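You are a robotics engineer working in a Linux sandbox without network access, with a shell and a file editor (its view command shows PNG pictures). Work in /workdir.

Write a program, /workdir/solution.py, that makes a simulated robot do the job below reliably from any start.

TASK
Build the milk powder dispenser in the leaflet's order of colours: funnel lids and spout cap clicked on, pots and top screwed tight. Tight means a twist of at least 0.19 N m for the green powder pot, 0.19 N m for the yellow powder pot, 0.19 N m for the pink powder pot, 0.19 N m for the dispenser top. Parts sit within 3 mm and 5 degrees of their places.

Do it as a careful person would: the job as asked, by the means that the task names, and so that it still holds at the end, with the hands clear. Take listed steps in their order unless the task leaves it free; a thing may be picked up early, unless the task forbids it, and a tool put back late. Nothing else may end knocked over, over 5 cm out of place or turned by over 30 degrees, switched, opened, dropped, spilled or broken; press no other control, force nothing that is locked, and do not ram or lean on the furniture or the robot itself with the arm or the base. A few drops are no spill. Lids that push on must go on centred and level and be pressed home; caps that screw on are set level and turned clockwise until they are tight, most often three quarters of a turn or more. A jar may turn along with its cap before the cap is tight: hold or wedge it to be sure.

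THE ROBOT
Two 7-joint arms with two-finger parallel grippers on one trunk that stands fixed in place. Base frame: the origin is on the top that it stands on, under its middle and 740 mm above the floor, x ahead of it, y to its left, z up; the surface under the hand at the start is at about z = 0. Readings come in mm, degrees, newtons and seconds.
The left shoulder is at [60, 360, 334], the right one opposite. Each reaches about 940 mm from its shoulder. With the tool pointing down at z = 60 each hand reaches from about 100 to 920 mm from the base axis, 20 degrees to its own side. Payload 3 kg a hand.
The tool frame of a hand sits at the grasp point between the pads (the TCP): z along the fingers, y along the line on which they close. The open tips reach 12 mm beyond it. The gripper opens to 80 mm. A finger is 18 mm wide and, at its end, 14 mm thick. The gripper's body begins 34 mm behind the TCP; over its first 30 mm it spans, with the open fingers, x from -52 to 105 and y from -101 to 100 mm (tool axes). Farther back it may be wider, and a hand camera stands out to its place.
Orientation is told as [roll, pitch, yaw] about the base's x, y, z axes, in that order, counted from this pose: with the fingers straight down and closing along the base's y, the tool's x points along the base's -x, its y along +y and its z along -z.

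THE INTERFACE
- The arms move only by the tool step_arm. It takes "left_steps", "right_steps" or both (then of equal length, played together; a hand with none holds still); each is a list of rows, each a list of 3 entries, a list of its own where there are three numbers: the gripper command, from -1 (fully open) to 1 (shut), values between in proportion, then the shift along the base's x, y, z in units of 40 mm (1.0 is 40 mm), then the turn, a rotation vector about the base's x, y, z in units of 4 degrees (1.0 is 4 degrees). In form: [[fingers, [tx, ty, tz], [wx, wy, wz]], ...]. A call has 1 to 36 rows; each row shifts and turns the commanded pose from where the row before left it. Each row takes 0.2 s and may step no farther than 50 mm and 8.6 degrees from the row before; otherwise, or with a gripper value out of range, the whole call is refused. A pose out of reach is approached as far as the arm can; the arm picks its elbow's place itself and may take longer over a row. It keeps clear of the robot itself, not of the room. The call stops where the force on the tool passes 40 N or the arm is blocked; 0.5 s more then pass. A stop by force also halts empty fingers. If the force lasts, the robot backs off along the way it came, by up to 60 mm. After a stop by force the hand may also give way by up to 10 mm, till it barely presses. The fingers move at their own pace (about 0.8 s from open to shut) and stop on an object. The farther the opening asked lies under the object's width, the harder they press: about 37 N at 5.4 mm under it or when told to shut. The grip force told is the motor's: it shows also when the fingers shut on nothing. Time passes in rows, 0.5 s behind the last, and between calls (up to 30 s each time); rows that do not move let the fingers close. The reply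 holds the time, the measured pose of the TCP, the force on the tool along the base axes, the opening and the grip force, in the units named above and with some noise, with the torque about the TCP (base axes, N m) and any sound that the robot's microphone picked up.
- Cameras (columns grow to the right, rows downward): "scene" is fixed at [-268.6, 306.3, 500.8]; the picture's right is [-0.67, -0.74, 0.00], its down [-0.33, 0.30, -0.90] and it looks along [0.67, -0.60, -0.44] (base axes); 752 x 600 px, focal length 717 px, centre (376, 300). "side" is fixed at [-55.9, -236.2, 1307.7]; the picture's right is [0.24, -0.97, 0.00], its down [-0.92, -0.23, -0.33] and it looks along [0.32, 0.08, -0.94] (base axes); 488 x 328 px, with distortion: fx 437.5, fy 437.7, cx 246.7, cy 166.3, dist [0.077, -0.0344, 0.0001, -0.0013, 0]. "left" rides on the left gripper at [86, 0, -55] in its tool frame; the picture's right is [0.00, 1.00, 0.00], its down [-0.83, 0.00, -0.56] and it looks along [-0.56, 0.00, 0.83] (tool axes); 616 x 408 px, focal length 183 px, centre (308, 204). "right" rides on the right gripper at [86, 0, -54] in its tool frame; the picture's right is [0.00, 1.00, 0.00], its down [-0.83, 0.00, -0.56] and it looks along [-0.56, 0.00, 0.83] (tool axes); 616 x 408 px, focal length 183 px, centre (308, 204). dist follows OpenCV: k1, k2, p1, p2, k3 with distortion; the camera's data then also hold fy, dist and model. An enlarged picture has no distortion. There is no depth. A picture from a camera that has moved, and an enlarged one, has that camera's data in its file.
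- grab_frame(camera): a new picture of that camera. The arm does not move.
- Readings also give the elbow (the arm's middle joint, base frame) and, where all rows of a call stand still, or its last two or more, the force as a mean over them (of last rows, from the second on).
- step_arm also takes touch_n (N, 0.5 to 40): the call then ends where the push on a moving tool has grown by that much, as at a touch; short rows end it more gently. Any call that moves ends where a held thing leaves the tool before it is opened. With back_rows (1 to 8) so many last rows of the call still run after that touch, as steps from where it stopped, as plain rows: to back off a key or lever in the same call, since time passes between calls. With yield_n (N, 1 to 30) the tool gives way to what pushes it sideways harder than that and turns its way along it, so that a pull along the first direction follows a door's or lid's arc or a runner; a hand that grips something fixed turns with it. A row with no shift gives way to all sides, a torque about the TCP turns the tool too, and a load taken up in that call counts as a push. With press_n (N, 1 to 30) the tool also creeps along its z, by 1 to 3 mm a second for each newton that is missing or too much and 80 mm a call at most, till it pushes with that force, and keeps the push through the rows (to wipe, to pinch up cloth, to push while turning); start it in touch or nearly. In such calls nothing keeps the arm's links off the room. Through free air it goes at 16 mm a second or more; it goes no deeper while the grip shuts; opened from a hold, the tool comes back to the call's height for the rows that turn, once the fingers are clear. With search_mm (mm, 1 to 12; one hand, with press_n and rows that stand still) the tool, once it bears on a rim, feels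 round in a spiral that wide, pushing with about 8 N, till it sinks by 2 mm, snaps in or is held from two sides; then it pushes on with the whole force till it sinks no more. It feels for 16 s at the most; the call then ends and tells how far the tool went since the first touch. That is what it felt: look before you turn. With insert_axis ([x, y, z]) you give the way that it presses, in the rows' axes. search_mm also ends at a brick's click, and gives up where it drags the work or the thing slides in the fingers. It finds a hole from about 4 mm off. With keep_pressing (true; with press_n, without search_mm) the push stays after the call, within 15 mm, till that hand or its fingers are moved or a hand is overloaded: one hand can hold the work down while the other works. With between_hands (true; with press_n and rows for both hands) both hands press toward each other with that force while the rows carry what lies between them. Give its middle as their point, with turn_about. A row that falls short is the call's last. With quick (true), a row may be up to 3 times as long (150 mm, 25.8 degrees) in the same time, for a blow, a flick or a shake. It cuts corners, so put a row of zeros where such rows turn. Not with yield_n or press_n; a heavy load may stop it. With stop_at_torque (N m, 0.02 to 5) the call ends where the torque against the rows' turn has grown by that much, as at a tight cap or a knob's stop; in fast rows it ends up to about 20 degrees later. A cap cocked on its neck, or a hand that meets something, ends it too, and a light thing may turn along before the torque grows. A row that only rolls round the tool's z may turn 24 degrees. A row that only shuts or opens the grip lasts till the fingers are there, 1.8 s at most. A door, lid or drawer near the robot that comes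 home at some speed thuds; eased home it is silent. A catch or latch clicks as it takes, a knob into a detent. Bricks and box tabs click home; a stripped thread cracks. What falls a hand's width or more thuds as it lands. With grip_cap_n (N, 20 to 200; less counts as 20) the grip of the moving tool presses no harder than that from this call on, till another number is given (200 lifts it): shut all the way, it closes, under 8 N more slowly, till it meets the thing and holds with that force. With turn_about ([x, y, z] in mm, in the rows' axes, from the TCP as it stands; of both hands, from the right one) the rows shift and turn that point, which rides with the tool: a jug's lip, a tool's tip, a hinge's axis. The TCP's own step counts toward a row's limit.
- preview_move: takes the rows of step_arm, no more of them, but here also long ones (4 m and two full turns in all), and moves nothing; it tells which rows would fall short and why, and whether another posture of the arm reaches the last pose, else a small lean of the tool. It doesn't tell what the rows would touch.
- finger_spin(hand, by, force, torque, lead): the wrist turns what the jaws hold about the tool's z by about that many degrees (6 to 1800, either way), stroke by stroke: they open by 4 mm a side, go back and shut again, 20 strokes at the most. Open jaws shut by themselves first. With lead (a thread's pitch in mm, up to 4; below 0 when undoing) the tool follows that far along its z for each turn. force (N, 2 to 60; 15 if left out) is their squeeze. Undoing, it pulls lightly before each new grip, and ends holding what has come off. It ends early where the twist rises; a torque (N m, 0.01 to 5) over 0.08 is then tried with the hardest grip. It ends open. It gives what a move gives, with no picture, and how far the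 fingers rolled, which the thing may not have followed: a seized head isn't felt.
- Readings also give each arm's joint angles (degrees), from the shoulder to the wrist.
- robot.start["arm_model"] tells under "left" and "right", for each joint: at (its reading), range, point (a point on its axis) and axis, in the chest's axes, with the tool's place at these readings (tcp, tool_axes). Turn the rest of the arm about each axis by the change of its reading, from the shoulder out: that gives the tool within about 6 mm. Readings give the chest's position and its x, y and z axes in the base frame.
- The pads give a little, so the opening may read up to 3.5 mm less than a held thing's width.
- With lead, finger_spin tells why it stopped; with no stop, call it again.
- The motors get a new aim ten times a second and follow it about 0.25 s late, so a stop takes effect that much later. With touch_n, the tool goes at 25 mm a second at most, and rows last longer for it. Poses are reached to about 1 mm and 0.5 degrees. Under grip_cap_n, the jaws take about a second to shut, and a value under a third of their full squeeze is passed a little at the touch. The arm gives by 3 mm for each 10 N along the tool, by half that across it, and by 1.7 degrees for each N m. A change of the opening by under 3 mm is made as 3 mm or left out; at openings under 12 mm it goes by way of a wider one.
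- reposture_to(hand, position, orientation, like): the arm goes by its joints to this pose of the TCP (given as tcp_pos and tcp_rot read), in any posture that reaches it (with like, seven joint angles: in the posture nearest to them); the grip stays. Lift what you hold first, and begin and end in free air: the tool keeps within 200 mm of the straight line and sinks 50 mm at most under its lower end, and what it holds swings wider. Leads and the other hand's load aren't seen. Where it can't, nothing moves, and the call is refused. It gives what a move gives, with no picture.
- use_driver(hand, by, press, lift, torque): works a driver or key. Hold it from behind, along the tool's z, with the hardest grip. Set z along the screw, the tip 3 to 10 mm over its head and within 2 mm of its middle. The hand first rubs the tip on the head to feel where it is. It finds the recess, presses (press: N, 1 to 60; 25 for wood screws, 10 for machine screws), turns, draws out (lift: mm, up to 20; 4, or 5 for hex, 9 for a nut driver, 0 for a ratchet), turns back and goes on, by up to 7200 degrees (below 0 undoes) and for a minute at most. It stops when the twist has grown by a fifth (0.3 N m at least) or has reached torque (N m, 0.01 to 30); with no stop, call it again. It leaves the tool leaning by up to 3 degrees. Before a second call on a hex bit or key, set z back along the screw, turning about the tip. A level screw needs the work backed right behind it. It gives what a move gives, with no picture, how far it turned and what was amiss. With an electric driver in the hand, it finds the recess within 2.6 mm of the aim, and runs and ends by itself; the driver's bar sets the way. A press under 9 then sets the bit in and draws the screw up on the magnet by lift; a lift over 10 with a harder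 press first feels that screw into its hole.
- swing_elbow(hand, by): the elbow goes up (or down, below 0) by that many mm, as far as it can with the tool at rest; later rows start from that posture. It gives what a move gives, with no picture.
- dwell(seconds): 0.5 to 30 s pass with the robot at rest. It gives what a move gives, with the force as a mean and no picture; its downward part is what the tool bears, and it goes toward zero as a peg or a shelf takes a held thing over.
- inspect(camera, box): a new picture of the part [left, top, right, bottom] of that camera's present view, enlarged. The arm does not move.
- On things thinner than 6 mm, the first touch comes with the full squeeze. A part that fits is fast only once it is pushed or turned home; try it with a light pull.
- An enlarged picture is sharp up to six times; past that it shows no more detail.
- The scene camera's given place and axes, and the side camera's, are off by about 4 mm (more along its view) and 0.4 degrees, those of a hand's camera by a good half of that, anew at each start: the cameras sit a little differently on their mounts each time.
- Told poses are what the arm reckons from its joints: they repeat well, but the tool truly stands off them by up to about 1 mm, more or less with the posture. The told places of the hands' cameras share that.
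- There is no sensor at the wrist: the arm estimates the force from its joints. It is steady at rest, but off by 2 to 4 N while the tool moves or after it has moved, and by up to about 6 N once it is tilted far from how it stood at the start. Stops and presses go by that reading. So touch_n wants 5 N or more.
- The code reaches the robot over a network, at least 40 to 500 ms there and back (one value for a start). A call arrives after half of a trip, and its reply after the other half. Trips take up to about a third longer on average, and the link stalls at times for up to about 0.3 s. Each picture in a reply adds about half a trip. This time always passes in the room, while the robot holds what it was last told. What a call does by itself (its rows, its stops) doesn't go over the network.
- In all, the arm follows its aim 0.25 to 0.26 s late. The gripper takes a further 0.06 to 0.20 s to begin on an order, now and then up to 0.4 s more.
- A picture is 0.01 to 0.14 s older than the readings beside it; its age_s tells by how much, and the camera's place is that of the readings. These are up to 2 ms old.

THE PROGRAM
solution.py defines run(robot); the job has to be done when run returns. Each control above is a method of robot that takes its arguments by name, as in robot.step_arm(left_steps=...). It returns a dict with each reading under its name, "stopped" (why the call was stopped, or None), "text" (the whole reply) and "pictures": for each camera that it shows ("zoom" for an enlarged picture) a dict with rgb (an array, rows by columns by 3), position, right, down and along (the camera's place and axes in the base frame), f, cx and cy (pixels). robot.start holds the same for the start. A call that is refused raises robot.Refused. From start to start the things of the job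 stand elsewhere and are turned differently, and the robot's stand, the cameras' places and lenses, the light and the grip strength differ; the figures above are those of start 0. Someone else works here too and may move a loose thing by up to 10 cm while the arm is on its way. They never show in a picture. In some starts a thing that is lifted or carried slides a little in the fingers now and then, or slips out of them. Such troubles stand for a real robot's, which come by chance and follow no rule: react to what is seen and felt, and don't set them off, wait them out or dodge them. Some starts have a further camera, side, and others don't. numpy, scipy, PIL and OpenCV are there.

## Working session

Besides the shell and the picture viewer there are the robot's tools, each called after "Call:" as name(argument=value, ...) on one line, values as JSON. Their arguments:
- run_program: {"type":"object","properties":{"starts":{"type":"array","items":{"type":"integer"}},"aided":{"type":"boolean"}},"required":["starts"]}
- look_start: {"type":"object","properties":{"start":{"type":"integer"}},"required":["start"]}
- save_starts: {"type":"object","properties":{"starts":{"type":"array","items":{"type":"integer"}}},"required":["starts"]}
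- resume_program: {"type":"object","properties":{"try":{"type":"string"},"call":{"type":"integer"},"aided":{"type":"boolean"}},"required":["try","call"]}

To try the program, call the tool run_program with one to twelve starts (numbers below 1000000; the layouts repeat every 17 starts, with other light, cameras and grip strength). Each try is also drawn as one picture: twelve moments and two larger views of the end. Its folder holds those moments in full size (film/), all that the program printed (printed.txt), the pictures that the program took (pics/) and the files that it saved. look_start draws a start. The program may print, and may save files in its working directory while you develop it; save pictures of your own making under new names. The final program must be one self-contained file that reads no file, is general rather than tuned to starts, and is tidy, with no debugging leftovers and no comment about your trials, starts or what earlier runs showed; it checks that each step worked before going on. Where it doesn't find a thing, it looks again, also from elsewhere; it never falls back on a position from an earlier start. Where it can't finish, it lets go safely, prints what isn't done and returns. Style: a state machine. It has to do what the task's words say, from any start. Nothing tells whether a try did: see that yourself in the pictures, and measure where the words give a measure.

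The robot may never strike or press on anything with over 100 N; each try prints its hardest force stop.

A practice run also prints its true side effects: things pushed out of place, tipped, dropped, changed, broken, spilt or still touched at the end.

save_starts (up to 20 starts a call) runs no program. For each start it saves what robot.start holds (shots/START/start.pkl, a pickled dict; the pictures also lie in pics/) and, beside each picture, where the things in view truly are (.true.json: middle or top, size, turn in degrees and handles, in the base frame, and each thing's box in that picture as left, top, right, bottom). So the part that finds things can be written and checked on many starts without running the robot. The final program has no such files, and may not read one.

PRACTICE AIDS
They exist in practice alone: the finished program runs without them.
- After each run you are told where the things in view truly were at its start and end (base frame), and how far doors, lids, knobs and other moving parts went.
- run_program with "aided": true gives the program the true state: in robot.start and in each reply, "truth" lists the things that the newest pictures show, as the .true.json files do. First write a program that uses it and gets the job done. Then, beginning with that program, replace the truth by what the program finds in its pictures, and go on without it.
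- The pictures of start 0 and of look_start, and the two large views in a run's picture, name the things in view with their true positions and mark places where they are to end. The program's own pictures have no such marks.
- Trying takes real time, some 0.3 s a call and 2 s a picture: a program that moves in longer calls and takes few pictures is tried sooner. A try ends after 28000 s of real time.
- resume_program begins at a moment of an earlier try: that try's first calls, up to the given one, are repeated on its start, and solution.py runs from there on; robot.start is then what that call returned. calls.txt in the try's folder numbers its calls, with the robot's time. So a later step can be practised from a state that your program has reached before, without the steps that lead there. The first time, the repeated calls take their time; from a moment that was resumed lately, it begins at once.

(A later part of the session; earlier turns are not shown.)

```bash
cd /workdir && cat src/20_room.py src/30_rig.py
```

```text
# ---------------------------------------------------------------------- room

LEAFLET_HALF_WIDTH = 210.0
LEAFLET_FOOT, LEAFLET_TOP = np.array([-90.0, 4.0]), np.array([60.0, 263.0])
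LEAFLET_BACK, WALL = 98.0, 150.0


@dataclass
class Leaflet:
    """The leaning card; its axes run to its right, toward the wall behind it, and up."""
    middle: np.ndarray
    yaw: float

    def local(self, points):
        return (points - at(self.middle, 0)) @ rot_z(self.yaw)

    def face(self, across, down):
        """Points of the printed face, by fractions of its width and height from the top left."""
        across, down = np.broadcast_arrays(np.asarray(across, float), np.asarray(down, float))
        side = LEAFLET_TOP + down[..., None] * (LEAFLET_FOOT - LEAFLET_TOP)
        local = np.concatenate([((2 * across - 1) * LEAFLET_HALF_WIDTH)[..., None], side], -1)
        return local @ rot_z(self.yaw).T + at(self.middle, 0)

    def distance(self, points):
        """Distance to the card or the wall."""
        u, n, z = np.moveaxis(self.local(points), -1, 0)
        run, rise = unit(LEAFLET_TOP - LEAFLET_FOOT)
        front = (LEAFLET_FOOT[0] - n) * rise + (z - LEAFLET_FOOT[1]) * run
        section = np.maximum(np.maximum(front, z - LEAFLET_TOP[1] - 3), n - LEAFLET_BACK)
        beside = np.abs(u) - LEAFLET_HALF_WIDTH
        card = np.hypot(np.maximum(section, 0), np.maximum(beside, 0)) + np.minimum(np.maximum(section, beside), 0)
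        return np.minimum(card, WALL - n)


@dataclass
class Scene:
    """What one arm has to keep clear of. Gaps are counted beyond a safety margin."""
    arm: Arm
    posts: np.ndarray
    leaflet: Leaflet
    other: np.ndarray
    opening: float = None
    load: np.ndarray = None
    floor: float = None

    def _posts_gap(self, body):
        """Posts are upright cylinders: rows of x, y, radius, top."""
        if not len(self.posts):
            return np.full(body.shape[:-2], 1e3)
        x, y, radius, top = self.posts.T
        beside = np.hypot(body[..., 0:1] - x, body[..., 1:2] - y) - radius
        above = body[..., 2:3] - top
        outside = np.hypot(np.maximum(beside, 0), np.maximum(above, 0)) + np.minimum(np.maximum(beside, above), 0)
        return (outside - body[..., 3:]).min((-1, -2))

    def _leaflet_gap(self, body):
        if self.leaflet is None:
            return np.full(body.shape[:-2], 1e3)
        return (self.leaflet.distance(body[..., :3]) - body[..., 3]).min(-1)

    def hand_gap(self, pos, axes):
        """Without a floor, the fingers and their load may go down to the table."""
        body = self.arm.hand_balls(pos, axes, self.opening, self.load)
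        lowest = body[..., 2] - body[..., 3]
        above = lowest[..., :len(PALM)].min(-1) - 6 if self.floor is None else lowest.min(-1) - self.floor
        return np.min([self._posts_gap(body) - 4, self._leaflet_gap(body) - 10, above,
                       gap_between(body, MAST) - 8, gap_between(body, self.other) - 8], 0)

    def gap(self, joints):
        joints = np.asarray(joints, float)
        if joints.ndim > 2 or len(joints) > 200:
            flat = joints.reshape(-1, 7)
            return np.concatenate([self.gap(flat[i:i + 200]) for i in range(0, len(flat), 200)]).reshape(joints.shape[:-1])
        (foot, upper, fore, wrist), tool = self.arm.link_balls(joints)
        hand = self.arm.hand_balls(*tool, self.opening, self.load)
        links = np.concatenate([upper, fore, wrist], -2)
        trunk = np.concatenate([foot, upper], -2)
        return np.min([self.hand_gap(*tool), self._posts_gap(links) - 12, self._leaflet_gap(links) - 18,
                       (links[..., 2] - links[..., 3]).min(-1) - (self.floor or 0) - 15,
                       gap_between(links, MAST) - 12, gap_between(links, self.other) - 20,
                       gap_between(np.concatenate([wrist, hand], -2), trunk) - 8,
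                       gap_between(hand, fore) - 5], 0)

    def path_gap(self, paths):
        """Least gap along predicted straight moves; negative where a joint would run out."""
        return np.minimum(self.gap(paths).min(-1), 10 * (self.arm.slack(paths).min(-1) - 2))


class Route:
    """Joins two postures by free straight lines in joint space, with two trees grown toward each other."""
    SPREAD = np.array([60.0, 45, 50, 45, 60, 45, 70])

    def __init__(self, scene, start, goal):
        self.scene, self.ends = scene, np.array([start, goal])
        self.end_gaps = scene.gap(self.ends)
        self.random = np.random.default_rng(0)
        self.wish = 0.0

    def find(self):
        """The postures after the start, or None."""
        for self.wish, rounds in ((16.0, 150), (0.0, 900)):
            trees = [[(self.ends[0], None)], [(self.ends[1], None)]]
            for turn in range(rounds):
                grown, met = trees[turn % 2], trees[1 - turn % 2]
                if turn:
                    self._grow(grown, self._sample(grown))
                if self._grow(met, grown[-1][0]):
                    path = self._branch(trees[0][-1])[::-1] + self._branch(trees[1][-1])[1:]
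                    return self._shortened(path)[1:]
        return None

    def _spare(self, joints):
        """The gap beyond what is asked for; near a tight end, less is asked."""
        away = np.abs(joints[:, None] - self.ends) @ JOINT_LEVER
        return self.scene.gap(joints) - np.minimum((self.end_gaps - 2 + 0.02 * away).min(-1), self.wish)

    def _advance(self, a, b):
        """The farthest free posture on the line from a to b, and whether that is b."""
        line = np.linspace(a, b, int(np.abs(b - a) @ JOINT_LEVER / 20) + 2)
        for first in range(0, len(line), 24):
            blocked = np.flatnonzero(self._spare(line[first:first + 24]) < 0)
            if len(blocked):
                return line[max(first + blocked[0] - 3, 0)], False
        return b, True

    def _sample(self, tree):
        """The freest of a few postures, near the tree or near the direct line."""
        if self.random.uniform() < 0.5:
            centre = tree[self.random.integers(len(tree))][0]
        else:
            centre = self.ends[0] + self.random.uniform() * (self.ends[1] - self.ends[0])
        aims = centre + self.random.uniform(0.15, 1.0) * self.SPREAD * self.random.normal(size=(8, 7))
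        aims = np.clip(aims, self.scene.arm.low + 4, self.scene.arm.high - 4)
        return aims[np.argmax(np.minimum(self.scene.gap(aims), 60))]

    def _grow(self, tree, aim):
        near = tree[int(np.argmin(np.abs(np.array([node[0] for node in tree]) - aim) @ JOINT_LEVER))]
        end, arrived = self._advance(near[0], aim)
        if arrived or np.any(end != near[0]):
            tree.append((end, near))
        return arrived

    @staticmethod
    def _branch(node):
        chain = []
        while node:
            chain.append(node[0])
            node = node[1]
        return chain

    def _shortened(self, path):
        if len(path) == 2:
            return path
        for _ in range(2):
            path = [*(p for a, b in zip(path, path[1:]) for p in np.linspace(a, b, 4)[:-1]), path[-1]][::-1]
            short, i = [path[0]], 0
            while i < len(path) - 1:
                i = next(j for j in range(len(path) - 1, i, -1) if j == i + 1 or self._advance(path[i], path[j])[1])
                short.append(path[i])
            path = short
        return path

# -------------------------------------------------------------------- moving

class Rig:
    """The robot's controls, with the readings of both arms kept up to date."""

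    def __init__(self, robot):
        self.robot = robot
        self.arms = [Arm(name, robot.start) for name in ("right", "left")]
        self.sounds = []

    def other(self, arm):
        return self.arms[arm is self.arms[0]]

    def call(self, control, **arguments):
        try:
            reply = getattr(self.robot, control)(**arguments)
        except self.robot.Refused as refusal:
            raise Trouble(f"{control} was refused: {refusal}") from refusal
        if "left_tcp_pos" in reply:
            for arm in self.arms:
                arm.read(reply)
        self.sounds += [line for line in reply["text"].split("\n") if line.startswith("heard")]
        return reply

    def heard(self, *words):
        return any(word in sound for sound in self.sounds for word in words)

    def step(self, arm, shift=(0, 0, 0), turn=(0, 0, 0), pace=20.0, spin=8.0, rows=1, may_stop=False, **options):
        """Shifts and turns the tool evenly. Tells whether the move was stopped early."""
        count = int(np.ceil(max(norm(shift) / pace, norm(turn) / spin, rows)))
        row = [float(1 - arm.opening / 40), (np.array(shift) / count / 40).tolist(), (np.array(turn) / count / 4).tolist()]
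        for done in range(0, count, 36):
            reply = self.call("step_arm", **{f"{arm.name}_steps": [row] * min(36, count - done)}, **options)
            if reply["stopped"] and not may_stop:
                raise Trouble(f"the {arm.name} hand was stopped: {reply['stopped']}")
            if "out of reach" in reply["text"]:
                raise Trouble(f"the {arm.name} hand fell short")
            if reply["stopped"]:
                return True
        return False

    def move(self, arm, pos, axes=None, **options):
        """Straight move to a pose."""
        turn = np.zeros(3) if axes is None else vec_of(axes @ arm.axes.T)
        return self.step(arm, pos - arm.pos, turn, **options)

    def settle(self, arm, pos, axes, within=0.5):
        """Straight move, repeated until the measured pose agrees."""
        for _ in range(3):
            if norm(pos - arm.pos) <= within and norm(vec_of(axes @ arm.axes.T)) <= within:
                break
            self.move(arm, pos, axes, pace=12.0)

    def grip(self, arm, opening, **options):
        arm.opening = opening
        self.step(arm, **options)

    def travel(self, scene, goal):
        """Moves by the joints along a free route. Tells whether there was one."""
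        arm = scene.arm
        route = Route(scene, arm.joints, goal).find()
        for start, end in zip([arm.joints] + route, route) if route else ():
            self._reposture(arm, start, end)
        return route is not None

    def _reposture(self, arm, start, end, depth=0):
        """One line in joint space, cut into pieces along which the tool goes nearly straight."""
        span = np.abs(end - start)
        if span.max() < 0.3:
            return
        track = arm.tool(np.linspace(start, end, 9))[0]
        straight = norm(track - np.linspace(track[0], track[-1], 9)).max() < 40 and span[:6].max() < 70
        if straight or depth >= 4:
            pos, axes = arm.tool(end)
            angles = Rotation.from_matrix(axes @ TOOL_DOWN).as_euler("xyz", degrees=True)
            try:
                reply = self.call("reposture_to", hand=arm.name, position=pos.tolist(),
                                  orientation=angles.tolist(), like=end.tolist())
            except Trouble:
                if depth >= 2:
                    raise
            else:
                if reply["stopped"] or norm(arm.pos - pos) > 8:
                    raise Trouble(f"the {arm.name} arm did not arrive: {reply['stopped']}")
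                return
        middle = (start + end) / 2
        self._reposture(arm, start, middle, depth + 1)
        self._reposture(arm, middle, end, depth + 1)
```

```bash
cd /workdir && cat src/40_plan.py src/45_view.py
```

```text
# ------------------------------------------------------------------ planning

HOVER = 60.0
TRAVEL_FLOOR = 54.0
PEEK = np.array([-52.0, 0.0, 38.0])
STROKE = 185.0
TWIST_ROOM = 36.0
STANDOFF = 65.0
HOLD_BELOW = 11.0
YAWS = np.arange(-180.0, 180.0, 15.0)
LEANS = (15.0, -15.0, 30.0, -30.0)


@dataclass
class Way:
    """A way to do something with one arm; its path begins where the arm has to travel to."""
    score: float
    arm: Arm
    axes: np.ndarray
    path: np.ndarray


def best_first(ways):
    return sorted(ways, key=lambda way: -way.score)


def lean_of(axes):
    return np.degrees(np.arcsin(-axes[2, 0]))


def back_off(axes):
    """Along the fingers, until they are higher than any loose part."""
    return HOVER * axes[..., 2] / axes[..., 2:, 2]


def peek_shift(axes):
    """From where a held part lands to where the hand's camera sees the stack past it."""
    return PEEK[0] * unit(axes[..., 0] * [1, 1, 0]) + PEEK[2] * UP


class Planner:
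    """Picks arms, postures and places that keep clear of everything known."""

    def __init__(self, rig, table):
        self.rig, self.table = rig, table

    def scene(self, arm, without=(), other=None, **options):
        """By default the other arm counts as it stands."""
        other = self.rig.other(arm).all_balls() if other is None else other
        return Scene(arm, self.table.posts(without), self.table.leaflet, other, **options)

    def scene_alone(self, arm, without=(), **options):
        """The other arm is taken to make way, so only its foot and shoulder count."""
        other = self.rig.other(arm)
        foot = np.vstack([placed(FOOT[0][1], *other.frames(other.joints)[0]), [*other.shoulder, 95.0]])
        return self.scene(arm, without, foot, **options)

    @staticmethod
    def _comfort(arm, paths):
        """Prefers room at the joints' ends, the elbow up, and little motion from where the arm stands."""
        first = paths[:, 0]
        elbow = arm.frames(first)[4][0][:, 2]
        return (0.4 * np.minimum(arm.slack(paths).min(-1), 15) - 0.03 * np.maximum(560 - elbow, 0)
                - 0.03 * np.abs(first[:, 2]) - 0.003 * (np.abs(first - arm.joints) @ JOINT_LEVER))

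    def _ways(self, scene, poses, approach, step=8.0, keep=240):
        """Free ways into the given tool poses, best first. approach(joints, axes) gives the paths to check."""
        arm = scene.arm
        poses = [(pos, axes) for pos, axes in poses if scene.hand_gap(pos, axes) > 0]
        found = [(axes, joints) for pos, axes in poses for joints in arm.postures(pos, axes, step)]
        if not found:
            return []
        axes, joints = (np.array(column) for column in zip(*found))
        gap = scene.gap(joints)
        rank = np.where(gap > 0, np.minimum(gap, 18) + self._comfort(arm, joints[:, None]), -np.inf)
        best = [i for i in np.argsort(-rank)[:keep] if gap[i] > 0]
        if not best:
            return []
        paths = approach(joints[best], axes[best])
        gap = scene.path_gap(paths)
        score = np.minimum(gap, 18) + self._comfort(arm, paths)
        return [Way(score[k], arm, axes[best[k]], paths[k]) for k in np.argsort(-score) if gap[k] > 0]

    def grasps(self, arm, part, xy=None, lean=0.0, without=()):
        """Ways to take a part from above, or to set it down at xy."""
        level, up = part.kind.grip_level(lean), tool_axes(0.0, lean)[2]
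        load = Grip(part, -level * up, up).balls() if lean else NO_LOAD
        scene = self.scene_alone(arm, [part, *without], opening=part.kind.opening, load=load)
        pos = at(part.xy if xy is None else xy, level)
        return self._ways(scene, [(pos, tool_axes(yaw, lean)) for yaw in YAWS],
                          lambda joints, axes: arm.follow(joints, back_off(axes))[:, ::-1])

    def fittings(self, arm, part, xy, foot):
        """Ways to bring a part onto the stack and, if it screws, through one stroke."""
        def approach(joints, axes):
            above = arm.follow(joints, PEEK[2] * UP)
            aside = arm.follow(above[:, -1], peek_shift(axes) * [1, 1, 0])
            turned = arm.follow(joints, turn=-STROKE * UP)[:, ::3] if part.kind.screws else joints[:, None]
            return np.concatenate([aside[:, ::-2], above[:, ::-2], turned], 1)

        scene = self.scene_alone(arm, [part, *self.table.stack], opening=part.kind.opening, load=NO_LOAD)
        pos = at(xy, foot + part.kind.grip_height)
        return self._ways(scene, [(pos, tool_axes(yaw)) for yaw in YAWS[::2]], approach, step=10.0, keep=120)

    def holds(self, turner, part):
        """Ways for the other hand to take the lid under a part from the side, the least lift of the stack first.

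        Each comes with the turner's roll before it grips and with that lift."""
        def approach(joints, axes):
            back = holder.follow(joints, -STANDOFF * axes[..., 2])
            return np.concatenate([back, holder.follow(back[:, -1], rise * UP)], 1)[:, ::-2]

        holder, level = self.rig.other(turner), part.foot - HOLD_BELOW
        own = self.scene_alone(turner, self.table.stack, opening=part.kind.opening)
        for lift in np.arange(max(0.0, 122 - level), max(231 - level, 45), 22.0):
            found = []
            rise = max(0.0, 172 - level - lift)
            for roll in (0.0, 45.0, 90.0, 135.0, 180.0):
                rolled = turner.follow(turner.joints, turn=roll * UP)
                lifted = turner.follow(rolled[-1], lift * UP)
                twisted = turner.follow(lifted[-1], turn=-TWIST_ROOM * UP)
                if own.path_gap(np.concatenate([rolled, lifted, twisted])) <= 0:
                    continue
                other = np.concatenate(turner.all_balls(twisted[[0, -1]], part.kind.grip_width))
                scene = self.scene(holder, self.table.stack, other, opening=80.0)
                poses = [(at(part.xy, level + lift), tool_axes(yaw, 90.0)) for yaw in YAWS]
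                found += [(roll, lift, way) for way in self._ways(scene, poses, approach, keep=40)[:2]]
            yield from sorted(found, key=lambda option: -option[2].score)

    def way_out(self, arm, needed):
        """A posture in which this arm is out of the space that the other one needs; None if it is already."""
        if gap_between(arm.all_balls(), needed) > 70:
            return None
        options = []
        for bearing in np.arange(-80.0, 71.0, 15.0):
            heading = bearing * arm.mirror[1]
            for reach, height in ((330, 560), (430, 480), (560, 420)):
                pos = at(arm.shoulder[:2] + reach * rot_z(heading)[:2, 0], height)
                joints = arm.postures(pos, tool_axes(heading), step=3.0, slack=8.0)
                options += list(joints[np.argsort(np.abs(joints[:, 2]) + np.abs(joints[:, 4]))[:1]])
        options = np.array(options)
        gap = self.scene(arm).gap(options)
        away = np.array([gap_between(arm.all_balls(joints), needed) for joints in options])
        score = np.minimum(away, 170) + 2 * np.minimum(gap, 25) - 0.02 * (np.abs(options - arm.joints) @ JOINT_LEVER)
        return options[np.argmax(np.where(gap > 0, score, -np.inf))]

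    def free_spots(self, part, room):
        """Places between the robot and the things that were found, so on the table, with room around them."""
        known = [p.xy for p in self.table.parts if p.xy is not None] + [arm.shoulder[:2] for arm in self.rig.arms]
        known += list(self.table.leaflet.face([0, 1], 1)[:, :2]) + self.table.vacated
        hull = cv2.convexHull(np.array(known, np.float32))
        grid = np.stack(np.meshgrid(np.arange(120.0, 700, 20), np.arange(-500.0, 400, 20)), -1).reshape(-1, 2)
        grid = np.vstack([part.xy, grid[[cv2.pointPolygonTest(hull, tuple(xy), True) > 10 for xy in grid]]])
        posts = self.table.posts([part])
        free = (norm(grid[:, None] - posts[:, :2]) - posts[:, 2]).min(-1) - part.kind.radius
        points = np.c_[grid, np.full(len(grid), 100.0)]
        walls = np.minimum(self.table.leaflet.distance(points), norm(grid) - 80)
        return grid[(free >= room) & (walls >= 135)]

    def _reach_margin(self, spots):
        """How well places lie in the reach of both arms."""
        reach = np.array([norm(spots - arm.shoulder[:2]) for arm in self.rig.arms])
        return np.minimum(reach.min(0) - 300, 760 - reach.max(0))

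    def better_spot(self, arm, part, lean, takers):
        """Where this leaning hand can set a part down for one of the takers to lift it straight."""
        spots = self.free_spots(part, 22.0)
        spots = spots[norm(spots - self.table.stack[0].xy) > 125]
        rank = np.minimum(self._reach_margin(spots), 60) - 0.1 * norm(spots - part.xy)
        for xy in spots[np.argsort(-rank)][:60:3]:
            straight = [way for taker in takers for way in self.grasps(taker, part, xy)[:1]]
            if any(way.score > 4 for way in straight) and self.grasps(arm, part, xy, lean):
                return xy
        return None

    def site(self, steps):
        """Where the stack shall stand: in easy reach of both arms, and in the way of no part that is fetched later."""
        base, *later = steps
        spots = self.free_spots(base, 14.0)
        margin = self._reach_margin(spots)
        spots, margin = spots[margin > 0], margin[margin > 0]
        if not len(spots):
            raise Trouble("there is no free place to build on")
        worst, total = np.full(len(spots), 30.0), np.zeros(len(spots))
        for i, part in enumerate(later):
            height = 52.0 + 27 * i + 18 * (i > 0)
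            best = np.full(len(spots), -30.0)
            for arm in self.rig.arms:
                ways = self.grasps(arm, part, without=steps[:i + 1])
                for way in ways[::len(ways) // 40 + 1]:
                    body = arm.all_balls(way.path[-1])
                    body = body[body[:, 2] - body[:, 3] < height + 10]
                    gap = (norm(spots[:, None] - body[:, :2]) - body[:, 3]).min(-1) - base.kind.radius - 8
                    best = np.maximum(best, np.minimum(gap, 30) - max(0.0, 10 - way.score))
            if best.max() > -30:
                worst, total = np.minimum(worst, best), total + best
        stays = norm(spots - base.xy) < 1
        return spots[np.argmax(worst + 0.1 * total + 0.2 * np.minimum(margin, 80) + 6 * stays)]


# ------------------------------------------------------------------ pictures

OPPONENT = np.array([[0.33, 0.707, 0.408], [0.33, -0.707, 0.408], [0.33, 0.0, -0.816]], np.float32)
RING = rot_z(np.arange(0.0, 360.0, 5.0))[:, :, 0]


class View:
    """A picture as log brightness and two colour axes, with its camera and the balls that may block its sight."""

    def __init__(self, picture, shift, blockers):
        self.eye = np.array(picture["position"], float) + shift
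        self.axes = np.array([picture[key] for key in ("right", "down", "along")], float).T
        self.focal, self.centre = float(picture["f"]), np.array([picture["cx"], picture["cy"]]) - 0.5
        self.image = np.log(np.asarray(picture["rgb"], np.float32) + 10) @ OPPONENT
        self.blockers = blockers[norm(blockers[:, :3] - self.eye) > blockers[:, 3] + 8]

    def pixels(self, points):
        local = (points - self.eye) @ self.axes
        return self.centre + self.focal * local[..., :2] / np.maximum(local[..., 2:], 1e-3)

    def scale(self, point):
        """Pixels to a millimetre."""
        return self.focal / max((point - self.eye) @ self.axes[:, 2], 1.0)

    def frames(self, points):
        pixels = self.pixels(points)
        return np.all((pixels > 2) & (pixels < np.array(self.image.shape[1::-1]) - 3), -1)

    def sees(self, points, margin=0.0):
        """Whether points lie in the picture with no part of the robot before them."""
        length = norm(points - self.eye)[..., None]
        offset = self.blockers[:, :3] - self.eye
        along = (points - self.eye) @ offset.T / length
        nearest = np.clip(along, 0, length)
        square = (offset * offset).sum(-1) - 2 * nearest * along + nearest ** 2
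        return self.frames(points) & np.all(square > (self.blockers[:, 3] + margin) ** 2, -1)

    def sample(self, image, points):
        pixels = self.pixels(points).astype(np.float32).reshape(-1, 2)
        rows = np.resize(pixels, (len(pixels) // 512 + 1, 512, 2))
        values = cv2.remap(image, rows, None, cv2.INTER_LINEAR, borderMode=cv2.BORDER_REPLICATE)
        return values.reshape(-1, *image.shape[2:])[:len(pixels)].reshape(points.shape[:-1] + image.shape[2:])

    def slopes(self, blur):
        """Both derivatives of the picture; a step of one gives a peak of one."""
        soft = cv2.GaussianBlur(self.image, (0, 0), blur)
        return [cv2.Sobel(soft, cv2.CV_32F, *order, scale=0.31 * np.hypot(blur, 1)) for order in ((1, 0), (0, 1))]


def outline(pieces, eye):
    """Points on the edges that round pieces on one axis show to an eye, and the edges' directions there.

    Pieces are pairs of a profile and the height of its foot; all is in their own frame."""
    points, tangents, on_rim = [], [], []
    heading = np.degrees(np.arctan2(eye[1], eye[0]))
    for profile, foot in pieces:
        radius, height, sharp = (np.array(profile) + [0, foot, 0]).T
        normals = unit(np.c_[np.diff(height), -np.diff(radius)])
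        for k in range(1, len(profile) - 1):
            ring = RING[::1 if radius[k] > 15 else 2]
            place = radius[k] * ring + height[k] * UP
            before, after = (((n[0] * ring + n[1] * UP) * (eye - place)).sum(-1) > 0 for n in normals[k - 1:k + 1])
            shown = (before != after) | (before & after & bool(sharp[k]))
            points += list(place[shown])
            tangents += list(np.cross(UP, ring[shown]))
            on_rim += list((before != after)[shown])
            (nr, nz), length = normals[k], np.hypot(radius[k + 1] - radius[k], height[k + 1] - height[k])
            cosine = (nr * radius[k] + nz * (height[k] - eye[2])) / max(nr * norm(eye[:2]), 1e-6)
            for side in (-1, 1) if abs(cosine) < 1 and length > 3 else ():
                out = rot_z(heading + side * np.degrees(np.arccos(cosine)))[:, 0]
                a, b = (radius[i] * out + height[i] * UP for i in (k, k + 1))
                line = np.linspace(a, b, int(length * norm(np.cross(unit(b - a), unit(eye - a))) / 2.5) + 3)[1:-1]
                points += list(line)
                tangents += [unit(b - a)] * len(line)
                on_rim += [True] * len(line)
    points = np.array(points)
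    sight = points[:, None] + unit(eye - points)[:, None] * np.arange(1.0, 130.0)[:, None]
    free = np.ones(len(points), bool)
    for profile, foot in pieces:
        radius, height, _ = np.array(profile).T
        inside = norm(sight[..., :2]) < np.interp(sight[..., 2] - foot, height, radius, 0, 0) - 0.15
        free &= ~inside.any(-1)
    return points[free], np.array(tangents)[free], np.array(on_rim)[free]


@dataclass
class Fit:
    foot: np.ndarray
    up: np.ndarray
    quality: float


def fit_outline(view, pieces, foot, axes, reach, trust=0.0):
    """Moves round pieces until their outline lies on the picture's edges.

    They start with their foot there and upright in the given axes; reach tells how far they may shift along those
    axes and tip about the second one, in mm and degrees; trust how much staying put is worth."""
    reach = np.array(reach, float)
    free = np.flatnonzero(reach)
    pivot = pieces[-1][1] + pieces[-1][0][-1][1] / 2
    scale = view.scale(foot + pivot * axes[:, 2])

    def pose(values):
        full = np.zeros(np.shape(values)[:-1] + (4,))
        full[..., free] = values
        turned = axes @ rot_y(full[..., 3])
        return foot + full[..., :3] @ axes.T + pivot * (axes[:, 2] - turned[..., 2]), turned

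    def scorer(values, blur):
        origin, turned = pose(values)
        points, tangents, on_rim = outline(pieces, (view.eye - origin) @ turned)
        seen = view.sees(origin + points @ turned.T)
        points, tangents, weights = points[seen], tangents[seen], np.where(on_rim[seen], 1.0, 0.5)
        run = unit(view.pixels(origin + (points + 0.1 * tangents) @ turned.T) - view.pixels(origin + points @ turned.T))
        slopes = view.slopes(max(blur * scale, 0.7))

        def score(values):
            origin, turned = pose(values)
            placed_points = origin[..., None, :] + points @ np.swapaxes(turned, -1, -2)
            du, dv = (view.sample(slope, placed_points) for slope in slopes)
            across, along = norm(du * run[:, 1:] - dv * run[:, :1]), norm(du * run[:, :1] + dv * run[:, 1:])
            strength = np.maximum(across - along, 0)
            doubt = trust * np.log1p(((4 * values / reach[free]) ** 2).sum(-1))
            return strength / (strength + 0.12) @ weights / max(weights.sum(), 25.0) - doubt
        return score

    pitch = max(1.3, 0.8 / scale)
    steps = np.array([pitch, pitch, 1.5 * pitch, 3 * pitch])[free]
    ranges = [np.linspace(-r, r, 2 * int(np.ceil(r / s)) + 1) for r, s in zip(reach[free], steps)]
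    grid = np.stack(np.meshgrid(*ranges), -1).reshape(-1, len(free))
    score = scorer(np.zeros(len(free)), 0.6 * pitch)
    values = grid[np.argmax(np.concatenate([score(grid[i:i + 500]) for i in range(0, len(grid), 500)]))]
    for blur in (0.6, 0.3):
        score = scorer(values, blur)
        simplex = values + np.vstack([0 * steps, np.diag(steps * blur)])
        result = minimize(lambda v: -score(v), values, method="Nelder-Mead",
                          options={"initial_simplex": simplex, "xatol": 0.03, "fatol": 1e-4})
        values = result.x
    origin, turned = pose(values)
    return Fit(origin, turned[:, 2], -result.fun)
```

```bash
cd /workdir && cat src/60_job.py tmp/eyes_truth.py
```

```text
# ----------------------------------------------------------------------- job

TWIST_NEEDED = 0.19
TWIST_AIMED = 0.45
EASY_GRASP = 2.0


class Job:
    """The state machine. Each state does one thing, checks it and names the next state."""

    def __init__(self, robot):
        self.rig = Rig(robot)
        self.table = Table()
        self.plan = Planner(self.rig, self.table)
        self.eyes = Eyes(self.rig, self.table, self.plan)
        self.steps = []
        self.arm = self.way = None
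        self.site = self.spot = None
        self.troubles = {}

    @property
    def part(self):
        return self.steps[len(self.table.stack)]

    def run(self):
        state = self.survey
        while state:
            try:
                state = state()
            except Trouble as trouble:
                print(f"{state.__name__}: {trouble}")
                raise

    # -- shared moves

    def go(self, ways):
        """Has the other arm make way, then travels to the start of the first way that there is a route to."""
        for way in ways[:1] + ways[1:40:8]:
            arm, other = way.arm, self.rig.other(way.arm)
            postures = np.array([*np.linspace(arm.joints, way.path[0], 5)[1:], *way.path[::3]])
            away = self.plan.way_out(other, np.concatenate(arm.all_balls(postures)))
            if away is not None and not self.rig.travel(self.plan.scene(other, floor=TRAVEL_FLOOR), away):
                continue
            if self.rig.travel(self.plan.scene(arm, floor=TRAVEL_FLOOR), way.path[0]):
                self.arm, self.way = arm, way
                return
        raise Trouble("there is no free way for the arm")

    def held_foot(self):
        return self.arm.pos + self.arm.axes @ self.table.grip.foot

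    def let_go(self):
        self.rig.grip(self.arm, self.table.held.kind.opening)
        self.arm.load, self.table.grip = NO_LOAD, None

    def ease(self):
        """Takes the push off, so that the hand stays put when it opens."""
        self.rig.step(self.arm, rows=5, press_n=2.0)

    def lower(self, depth):
        """Down until it touches."""
        return self.rig.step(self.arm, -depth * UP, pace=1.0, touch_n=6.0, may_stop=True)

    def fittings(self, arm):
        seat = self.table.seat_of(self.part)
        return self.plan.fittings(arm, self.part, seat.xy, seat.foot + self.part.kind.lands)

    # -- states

    def survey(self):
        order = self.eyes.survey()
        self.steps = [self.table.part(kind, colour) for colour in order for kind in (POT, LID)]
        self.steps += [self.table.part(CAP, "white"), self.table.part(TOP, "white")]
        return self.choose_site

    def choose_site(self):
        base = self.steps[0]
        self.site = self.plan.site(self.steps)
        if norm(self.site - base.xy) < 1:
            self.table.stack.append(base)
        return self.approach

    def approach(self):
        """Goes over the next part. One that no hand can take straight to the stack is first set elsewhere."""
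        part, plan, arms = self.part, self.plan, self.rig.arms
        if not self.table.stack:
            self.spot = self.site
            options = [plan.grasps(arm, part, lean=lean) for lean in (0.0, *LEANS) for arm in arms
                       if plan.grasps(arm, part, self.site, lean)]
            ways = max(filter(None, options), default=[], key=lambda ways: ways[0].score - 0.6 * abs(lean_of(ways[0].axes)))
        else:
            self.spot = None
            takers = [arm for arm in arms if self.fittings(arm)]
            ways = best_first(way for arm in takers for way in plan.grasps(arm, part))
            if not ways or ways[0].score < EASY_GRASP:
                needed = ways[0].score + 6 if ways else -np.inf
                options = filter(None, (plan.grasps(arm, part, lean=lean) for lean in (0.0, *LEANS) for arm in arms))
                for option in sorted(options, key=lambda ways: 0.2 * abs(lean_of(ways[0].axes)) - ways[0].score)[:4]:
                    if option[0].score > needed:
                        self.spot = plan.better_spot(option[0].arm, part, lean_of(option[0].axes), takers)
                    if self.spot is not None:
                        ways = option
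                        break
        if not ways:
            raise Trouble(f"no hand can reach the {part.name}")
        for arm in {way.arm for way in ways[:40]}:
            if abs(arm.opening - part.kind.opening) > 1:
                self.rig.grip(arm, part.kind.opening)
        self.go(ways)
        print(f"{part.name}: {self.arm.name} score {self.way.score:.0f} lean {lean_of(self.way.axes):.0f} spot {self.spot}")
        return self.grasp

    def grasp(self):
        arm, part, axes = self.arm, self.part, self.way.axes
        planned = part.xy
        if not self.eyes.locate(arm, part) or norm(part.xy - planned) > 8:
            return self.approach
        pos = at(part.xy, part.kind.grip_level(lean_of(axes)))
        self.rig.move(arm, pos + back_off(axes) * (part.top + 20 - pos[2]) / HOVER, axes)
        if self.rig.move(arm, pos, axes, pace=5.0, touch_n=9.0, may_stop=True):
            raise Trouble(f"the fingers met something over the {part.name}")
        self.rig.settle(arm, pos, axes, within=0.7)
        self.eyes.shot('open', arm, None, part)
        self.rig.grip(arm, 0.0)
        if abs(arm.width - part.kind.grip_width + 1) > 5:
            raise Trouble(f"the fingers shut to {arm.width} mm on the {part.name}")
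        self.table.vacated.append(part.xy)
        self.table.grip = Grip(part, (at(part.xy, 0) - arm.pos) @ arm.axes, UP @ arm.axes)
        arm.load = self.table.grip.balls()
        self.eyes.in_hand(arm)
        self.rig.step(arm, back_off(axes), pace=12.0)
        return self.carry if self.spot is None else self.put_down

    def put_down(self):
        arm, part = self.arm, self.part
        self.go(self.plan.grasps(arm, part, self.spot, lean_of(self.way.axes)))
        self.eyes.in_hand(arm)
        pos, axes = self.table.grip.tool_pose(at(self.spot, 0), self.way.axes)
        self.rig.move(arm, pos + 6 * UP, axes, pace=12.0)
        self.lower(11.0)
        part.xy = self.held_foot()[:2]
        self.let_go()
        self.rig.step(arm, back_off(arm.axes))
        if not self.table.stack:
            self.table.stack.append(part)
        return self.approach

    def carry(self):
        self.go(self.fittings(self.arm))
        return self.set_on

    def set_on(self):
        arm, part = self.arm, self.part
        seat = self.table.seat_of(part)
        planned = seat.xy
        self.eyes.in_hand(arm)
        if not self.eyes.locate_stack(arm) or norm(seat.xy - planned) > 15:
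            return self.carry
        lands = seat.foot + part.kind.lands
        pos, axes = self.table.grip.tool_pose(at(seat.xy, lands), self.way.axes)
        self.rig.move(arm, pos + (self.table.stack[-1].top + 8 - lands) * UP, axes, pace=12.0)
        self.rig.settle(arm, pos + 9 * UP, axes)
        self.rig.sounds.clear()
        self.lower(14.0)
        foot = self.held_foot()[2]
        print(f"{part.name} landed at {foot - seat.foot:.1f}")
        if foot > lands + 2.5:
            raise Trouble(f"the {part.name} sits {foot - lands:.1f} mm too high")
        return self.screw if part.kind.screws else self.click

    def mounted(self):
        part = self.part
        part.foot = self.table.seat_of(part).foot + part.kind.seats
        self.table.stack.append(part)
        self.table.move_stack(self.held_foot())
        self.let_go()

    def click(self):
        arm, part = self.arm, self.part
        for force in (14.0, 30.0, 30.0):
            if not self.rig.heard("snap", "click"):
                self.rig.step(arm, rows=8, press_n=force, may_stop=True)
        self.ease()
        print(f"{part.name} pressed to {self.held_foot()[2] - self.table.seat_of(part).foot:.1f}", self.rig.sounds)
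        if not self.rig.heard("snap", "click"):
            raise Trouble(f"the {part.name} did not click")
        self.mounted()
        self.eyes.debug(part)
        return self.withdraw

    def screw(self):
        arm, part = self.arm, self.part
        start = arm.pos[2]
        for stroke in range(3):
            if stroke:
                self.rig.grip(arm, part.kind.opening)
                self.rig.step(arm, turn=STROKE * UP, spin=20.0)
                self.rig.grip(arm, 0.0)
            self.rig.step(arm, turn=-STROKE * UP, press_n=12.0 if stroke < 2 else 24.0)
            self.ease()
            print(f"{part.name} stroke {stroke} sank {start - arm.pos[2]:.1f}", self.rig.sounds)
            self.eyes.debug(part)
        self.mounted()
        return self.tighten

    def tighten(self):
        arm, part = self.arm, self.table.stack[-1]
        holder, rolled = self.rig.other(arm), 0.0
        if holder.opening < 80:
            self.rig.grip(holder, 80.0)
        for roll, lift, way in list(islice(self.plan.holds(arm, part), 4)):
            if roll != rolled:
                self.rig.step(arm, turn=(roll - rolled) * UP, spin=20.0)
                rolled = roll
            if self.rig.travel(self.plan.scene(holder, floor=TRAVEL_FLOOR), way.path[0]):
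                break
        else:
            raise Trouble("the other hand cannot reach the lid")
        print("hold", roll, lift, round(way.score), way.path[0].round())
        self.rig.grip(arm, 0.0)
        before = arm.pos
        if lift:
            self.rig.step(arm, lift * UP, pace=10.0)
        pos = at(arm.pos, part.foot - HOLD_BELOW + arm.pos[2] - before[2])
        self.rig.move(holder, pos - STANDOFF * way.axes[:, 2], way.axes, pace=12.0)
        self.rig.move(holder, pos, way.axes, pace=8.0)
        self.rig.settle(holder, pos, way.axes, within=0.7)
        self.rig.grip(holder, 0.0)
        zero, twists = holder.moment[2], []
        for _ in range(int(TWIST_ROOM / 3)):
            self.rig.step(arm, turn=-3 * UP)
            twists.append(round(zero - holder.moment[2], 2))
            if twists[-1] >= TWIST_AIMED:
                break
        print(f"{part.name} twists {twists}", holder.width, holder.force, arm.force, self.rig.sounds)
        self.eyes.debug(part)
        self.rig.grip(holder, 80.0)
        self.rig.step(holder, -STANDOFF * way.axes[:, 2], pace=12.0)
        self.rig.move(holder, holder.tool(way.path[0])[0])
        if lift:
            self.rig.step(arm, (before[2] + 5 - arm.pos[2]) * UP, pace=10.0)
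            self.lower(9.0)
        self.table.move_stack(arm.pos)
        self.rig.grip(arm, part.kind.opening)
        return self.withdraw

    def withdraw(self):
        self.rig.step(self.arm, HOVER * UP)
        self.eyes.locate_stack(self.arm)
        return self.approach if len(self.table.stack) < len(self.steps) else None


def run(robot):
    Job(robot).run()

import pickle, time
class Eyes:
    """Development stand-in: true positions, while saving the pictures that vision will use."""
    def __init__(self, rig, table, plan):
        self.rig, self.table, self.plan = rig, table, plan
        self.T = {}; self.n = 0; self.log = []; self.calls = 0
        self.note(rig.robot.start)
        call = rig.call
        def spy(control, **k):
            r = call(control, **k); self.note(r); self.calls += 1
            extra = [l for l in r['text'].split('\n') if 'heard' in l or 'reach' in l or 'left the' in l or 'slid' in l or 'slip' in l]
            if extra and control != 'inspect': print('   call', self.calls, control, [e[:200] for e in extra])
            return r
        rig.call = spy
    def note(self, r):
        for t in r.get('truth', []): self.T[t['name']] = t
    def shot(self, tag, arm, box=None, part=None):
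        r = self.rig.call('inspect', camera=arm.name, box=[float(x) for x in box]) if box is not None else self.rig.call('grab_frame', camera=arm.name)
        c = r['pictures']['zoom' if box is not None else arm.name]
        d = dict(c); d['rgb'] = cv2.imencode('.png', c['rgb'])[1]
        self.log.append(dict(tag=tag, arm=arm.name, cam=d, part=part and part.name, truth=dict(self.T), joints={a.name: a.joints for a in self.rig.arms}, width={a.name: a.width for a in self.rig.arms}, pos=arm.pos, axes=arm.axes, stack=[p.name for p in self.table.stack], held=self.table.held and self.table.held.name))
        pickle.dump(self.log[-1], open(f'shot_{len(self.log):03d}.pkl', 'wb'))
        return c
    def zoom(self, tag, arm, P, size, part):
        eye = arm.pos + arm.axes @ [86, 0, -55]; d = (P - eye) @ arm.axes
        z = d @ [-.563, 0, .826]; u = 308 + 183.4 * d[1] / z; v = 204 + 183.4 * (d @ [-.826, 0, -.563]) / z
        h = max(34, size * 183.4 / z); v = np.clip(v, h, 408 - h)
        return self.shot(tag, arm, [u - 1.51 * h, v - h, u + 1.51 * h, v + h], part)
    def sync(self):
        for p in self.table.loose():
            if p.name in self.T:
                xy = np.array(self.T[p.name]['centre'][:2])
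                if p.xy is not None and norm(xy - p.xy) > 2: print('   MOVED', p.name, p.xy, self.T[p.name])
                p.xy = xy
    def survey(self):
        L = self.T['dispenser leaflet']; self.table.leaflet = Leaflet(np.array(L['centre'][:2]), L['yaw']); self.sync()
        right, left = self.rig.arms
        for arm in self.rig.arms: self.rig.step(arm, (480 - arm.pos[2]) * UP, pace=35.0)
        self.rig.move(right, np.array([400., -330, 480]), pace=35.0)
        self.rig.move(left, np.array([350., 90, 480]), pace=35.0)
        for arm in self.rig.arms: self.shot('survey', arm)
        self.zoom('survey', left, np.array([*L['centre'][:2], 130.]), 260, None)
        for arm, turn in ((right, 120), (left, -150)):
            self.rig.step(arm, turn=turn * UP, spin=20.0); self.shot('survey', arm)
        return COLOURS
    def locate(self, arm, part):
        self.shot('hover', arm, None, part); self.sync()
        self.zoom('locate', arm, at(part.xy, part.kind.height / 2), 50, part)
        return True
    def in_hand(self, arm):
        g = self.table.grip; part = g.part; mid = g.foot + g.up * part.kind.height / 2
        self.zoom('hand', arm, arm.pos + arm.axes @ mid, 50, part)
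        t = self.T[part.name]
        c = arm.axes.T @ (np.array(t['centre']) - arm.pos); e = c - mid
        if norm(e) > 1.8 or t['tilt']: print('   SLID', part.name, e.round(1), t['tilt'], arm.width)
        if norm(e) > 1.8: g.foot = g.foot + e * [1, 0, 1]
    def locate_stack(self, arm):
        top = self.table.stack[-1]
        self.zoom('stack', arm, at(top.xy, top.top - 15), 55, top)
        xy = np.array(self.T[top.name]['centre'][:2])
        if norm(xy - top.xy) > 2.5: print('   STACK MOVED', top.xy, xy)
        self.table.move_stack(xy)
        return True
    def debug(self, part):
        self.rig.call('grab_frame', camera='side')
        seat = self.table.seat_of(part); a, b, c = self.T[part.name], self.T[seat.name], self.T[self.table.stack[0].name]
        print('      rel', (a['yaw'] - b['yaw']) % 360, 'z', a['foot_top_z'][0] - b['foot_top_z'][0], 'base', c['centre'], c['yaw'], c['tilt'])
```

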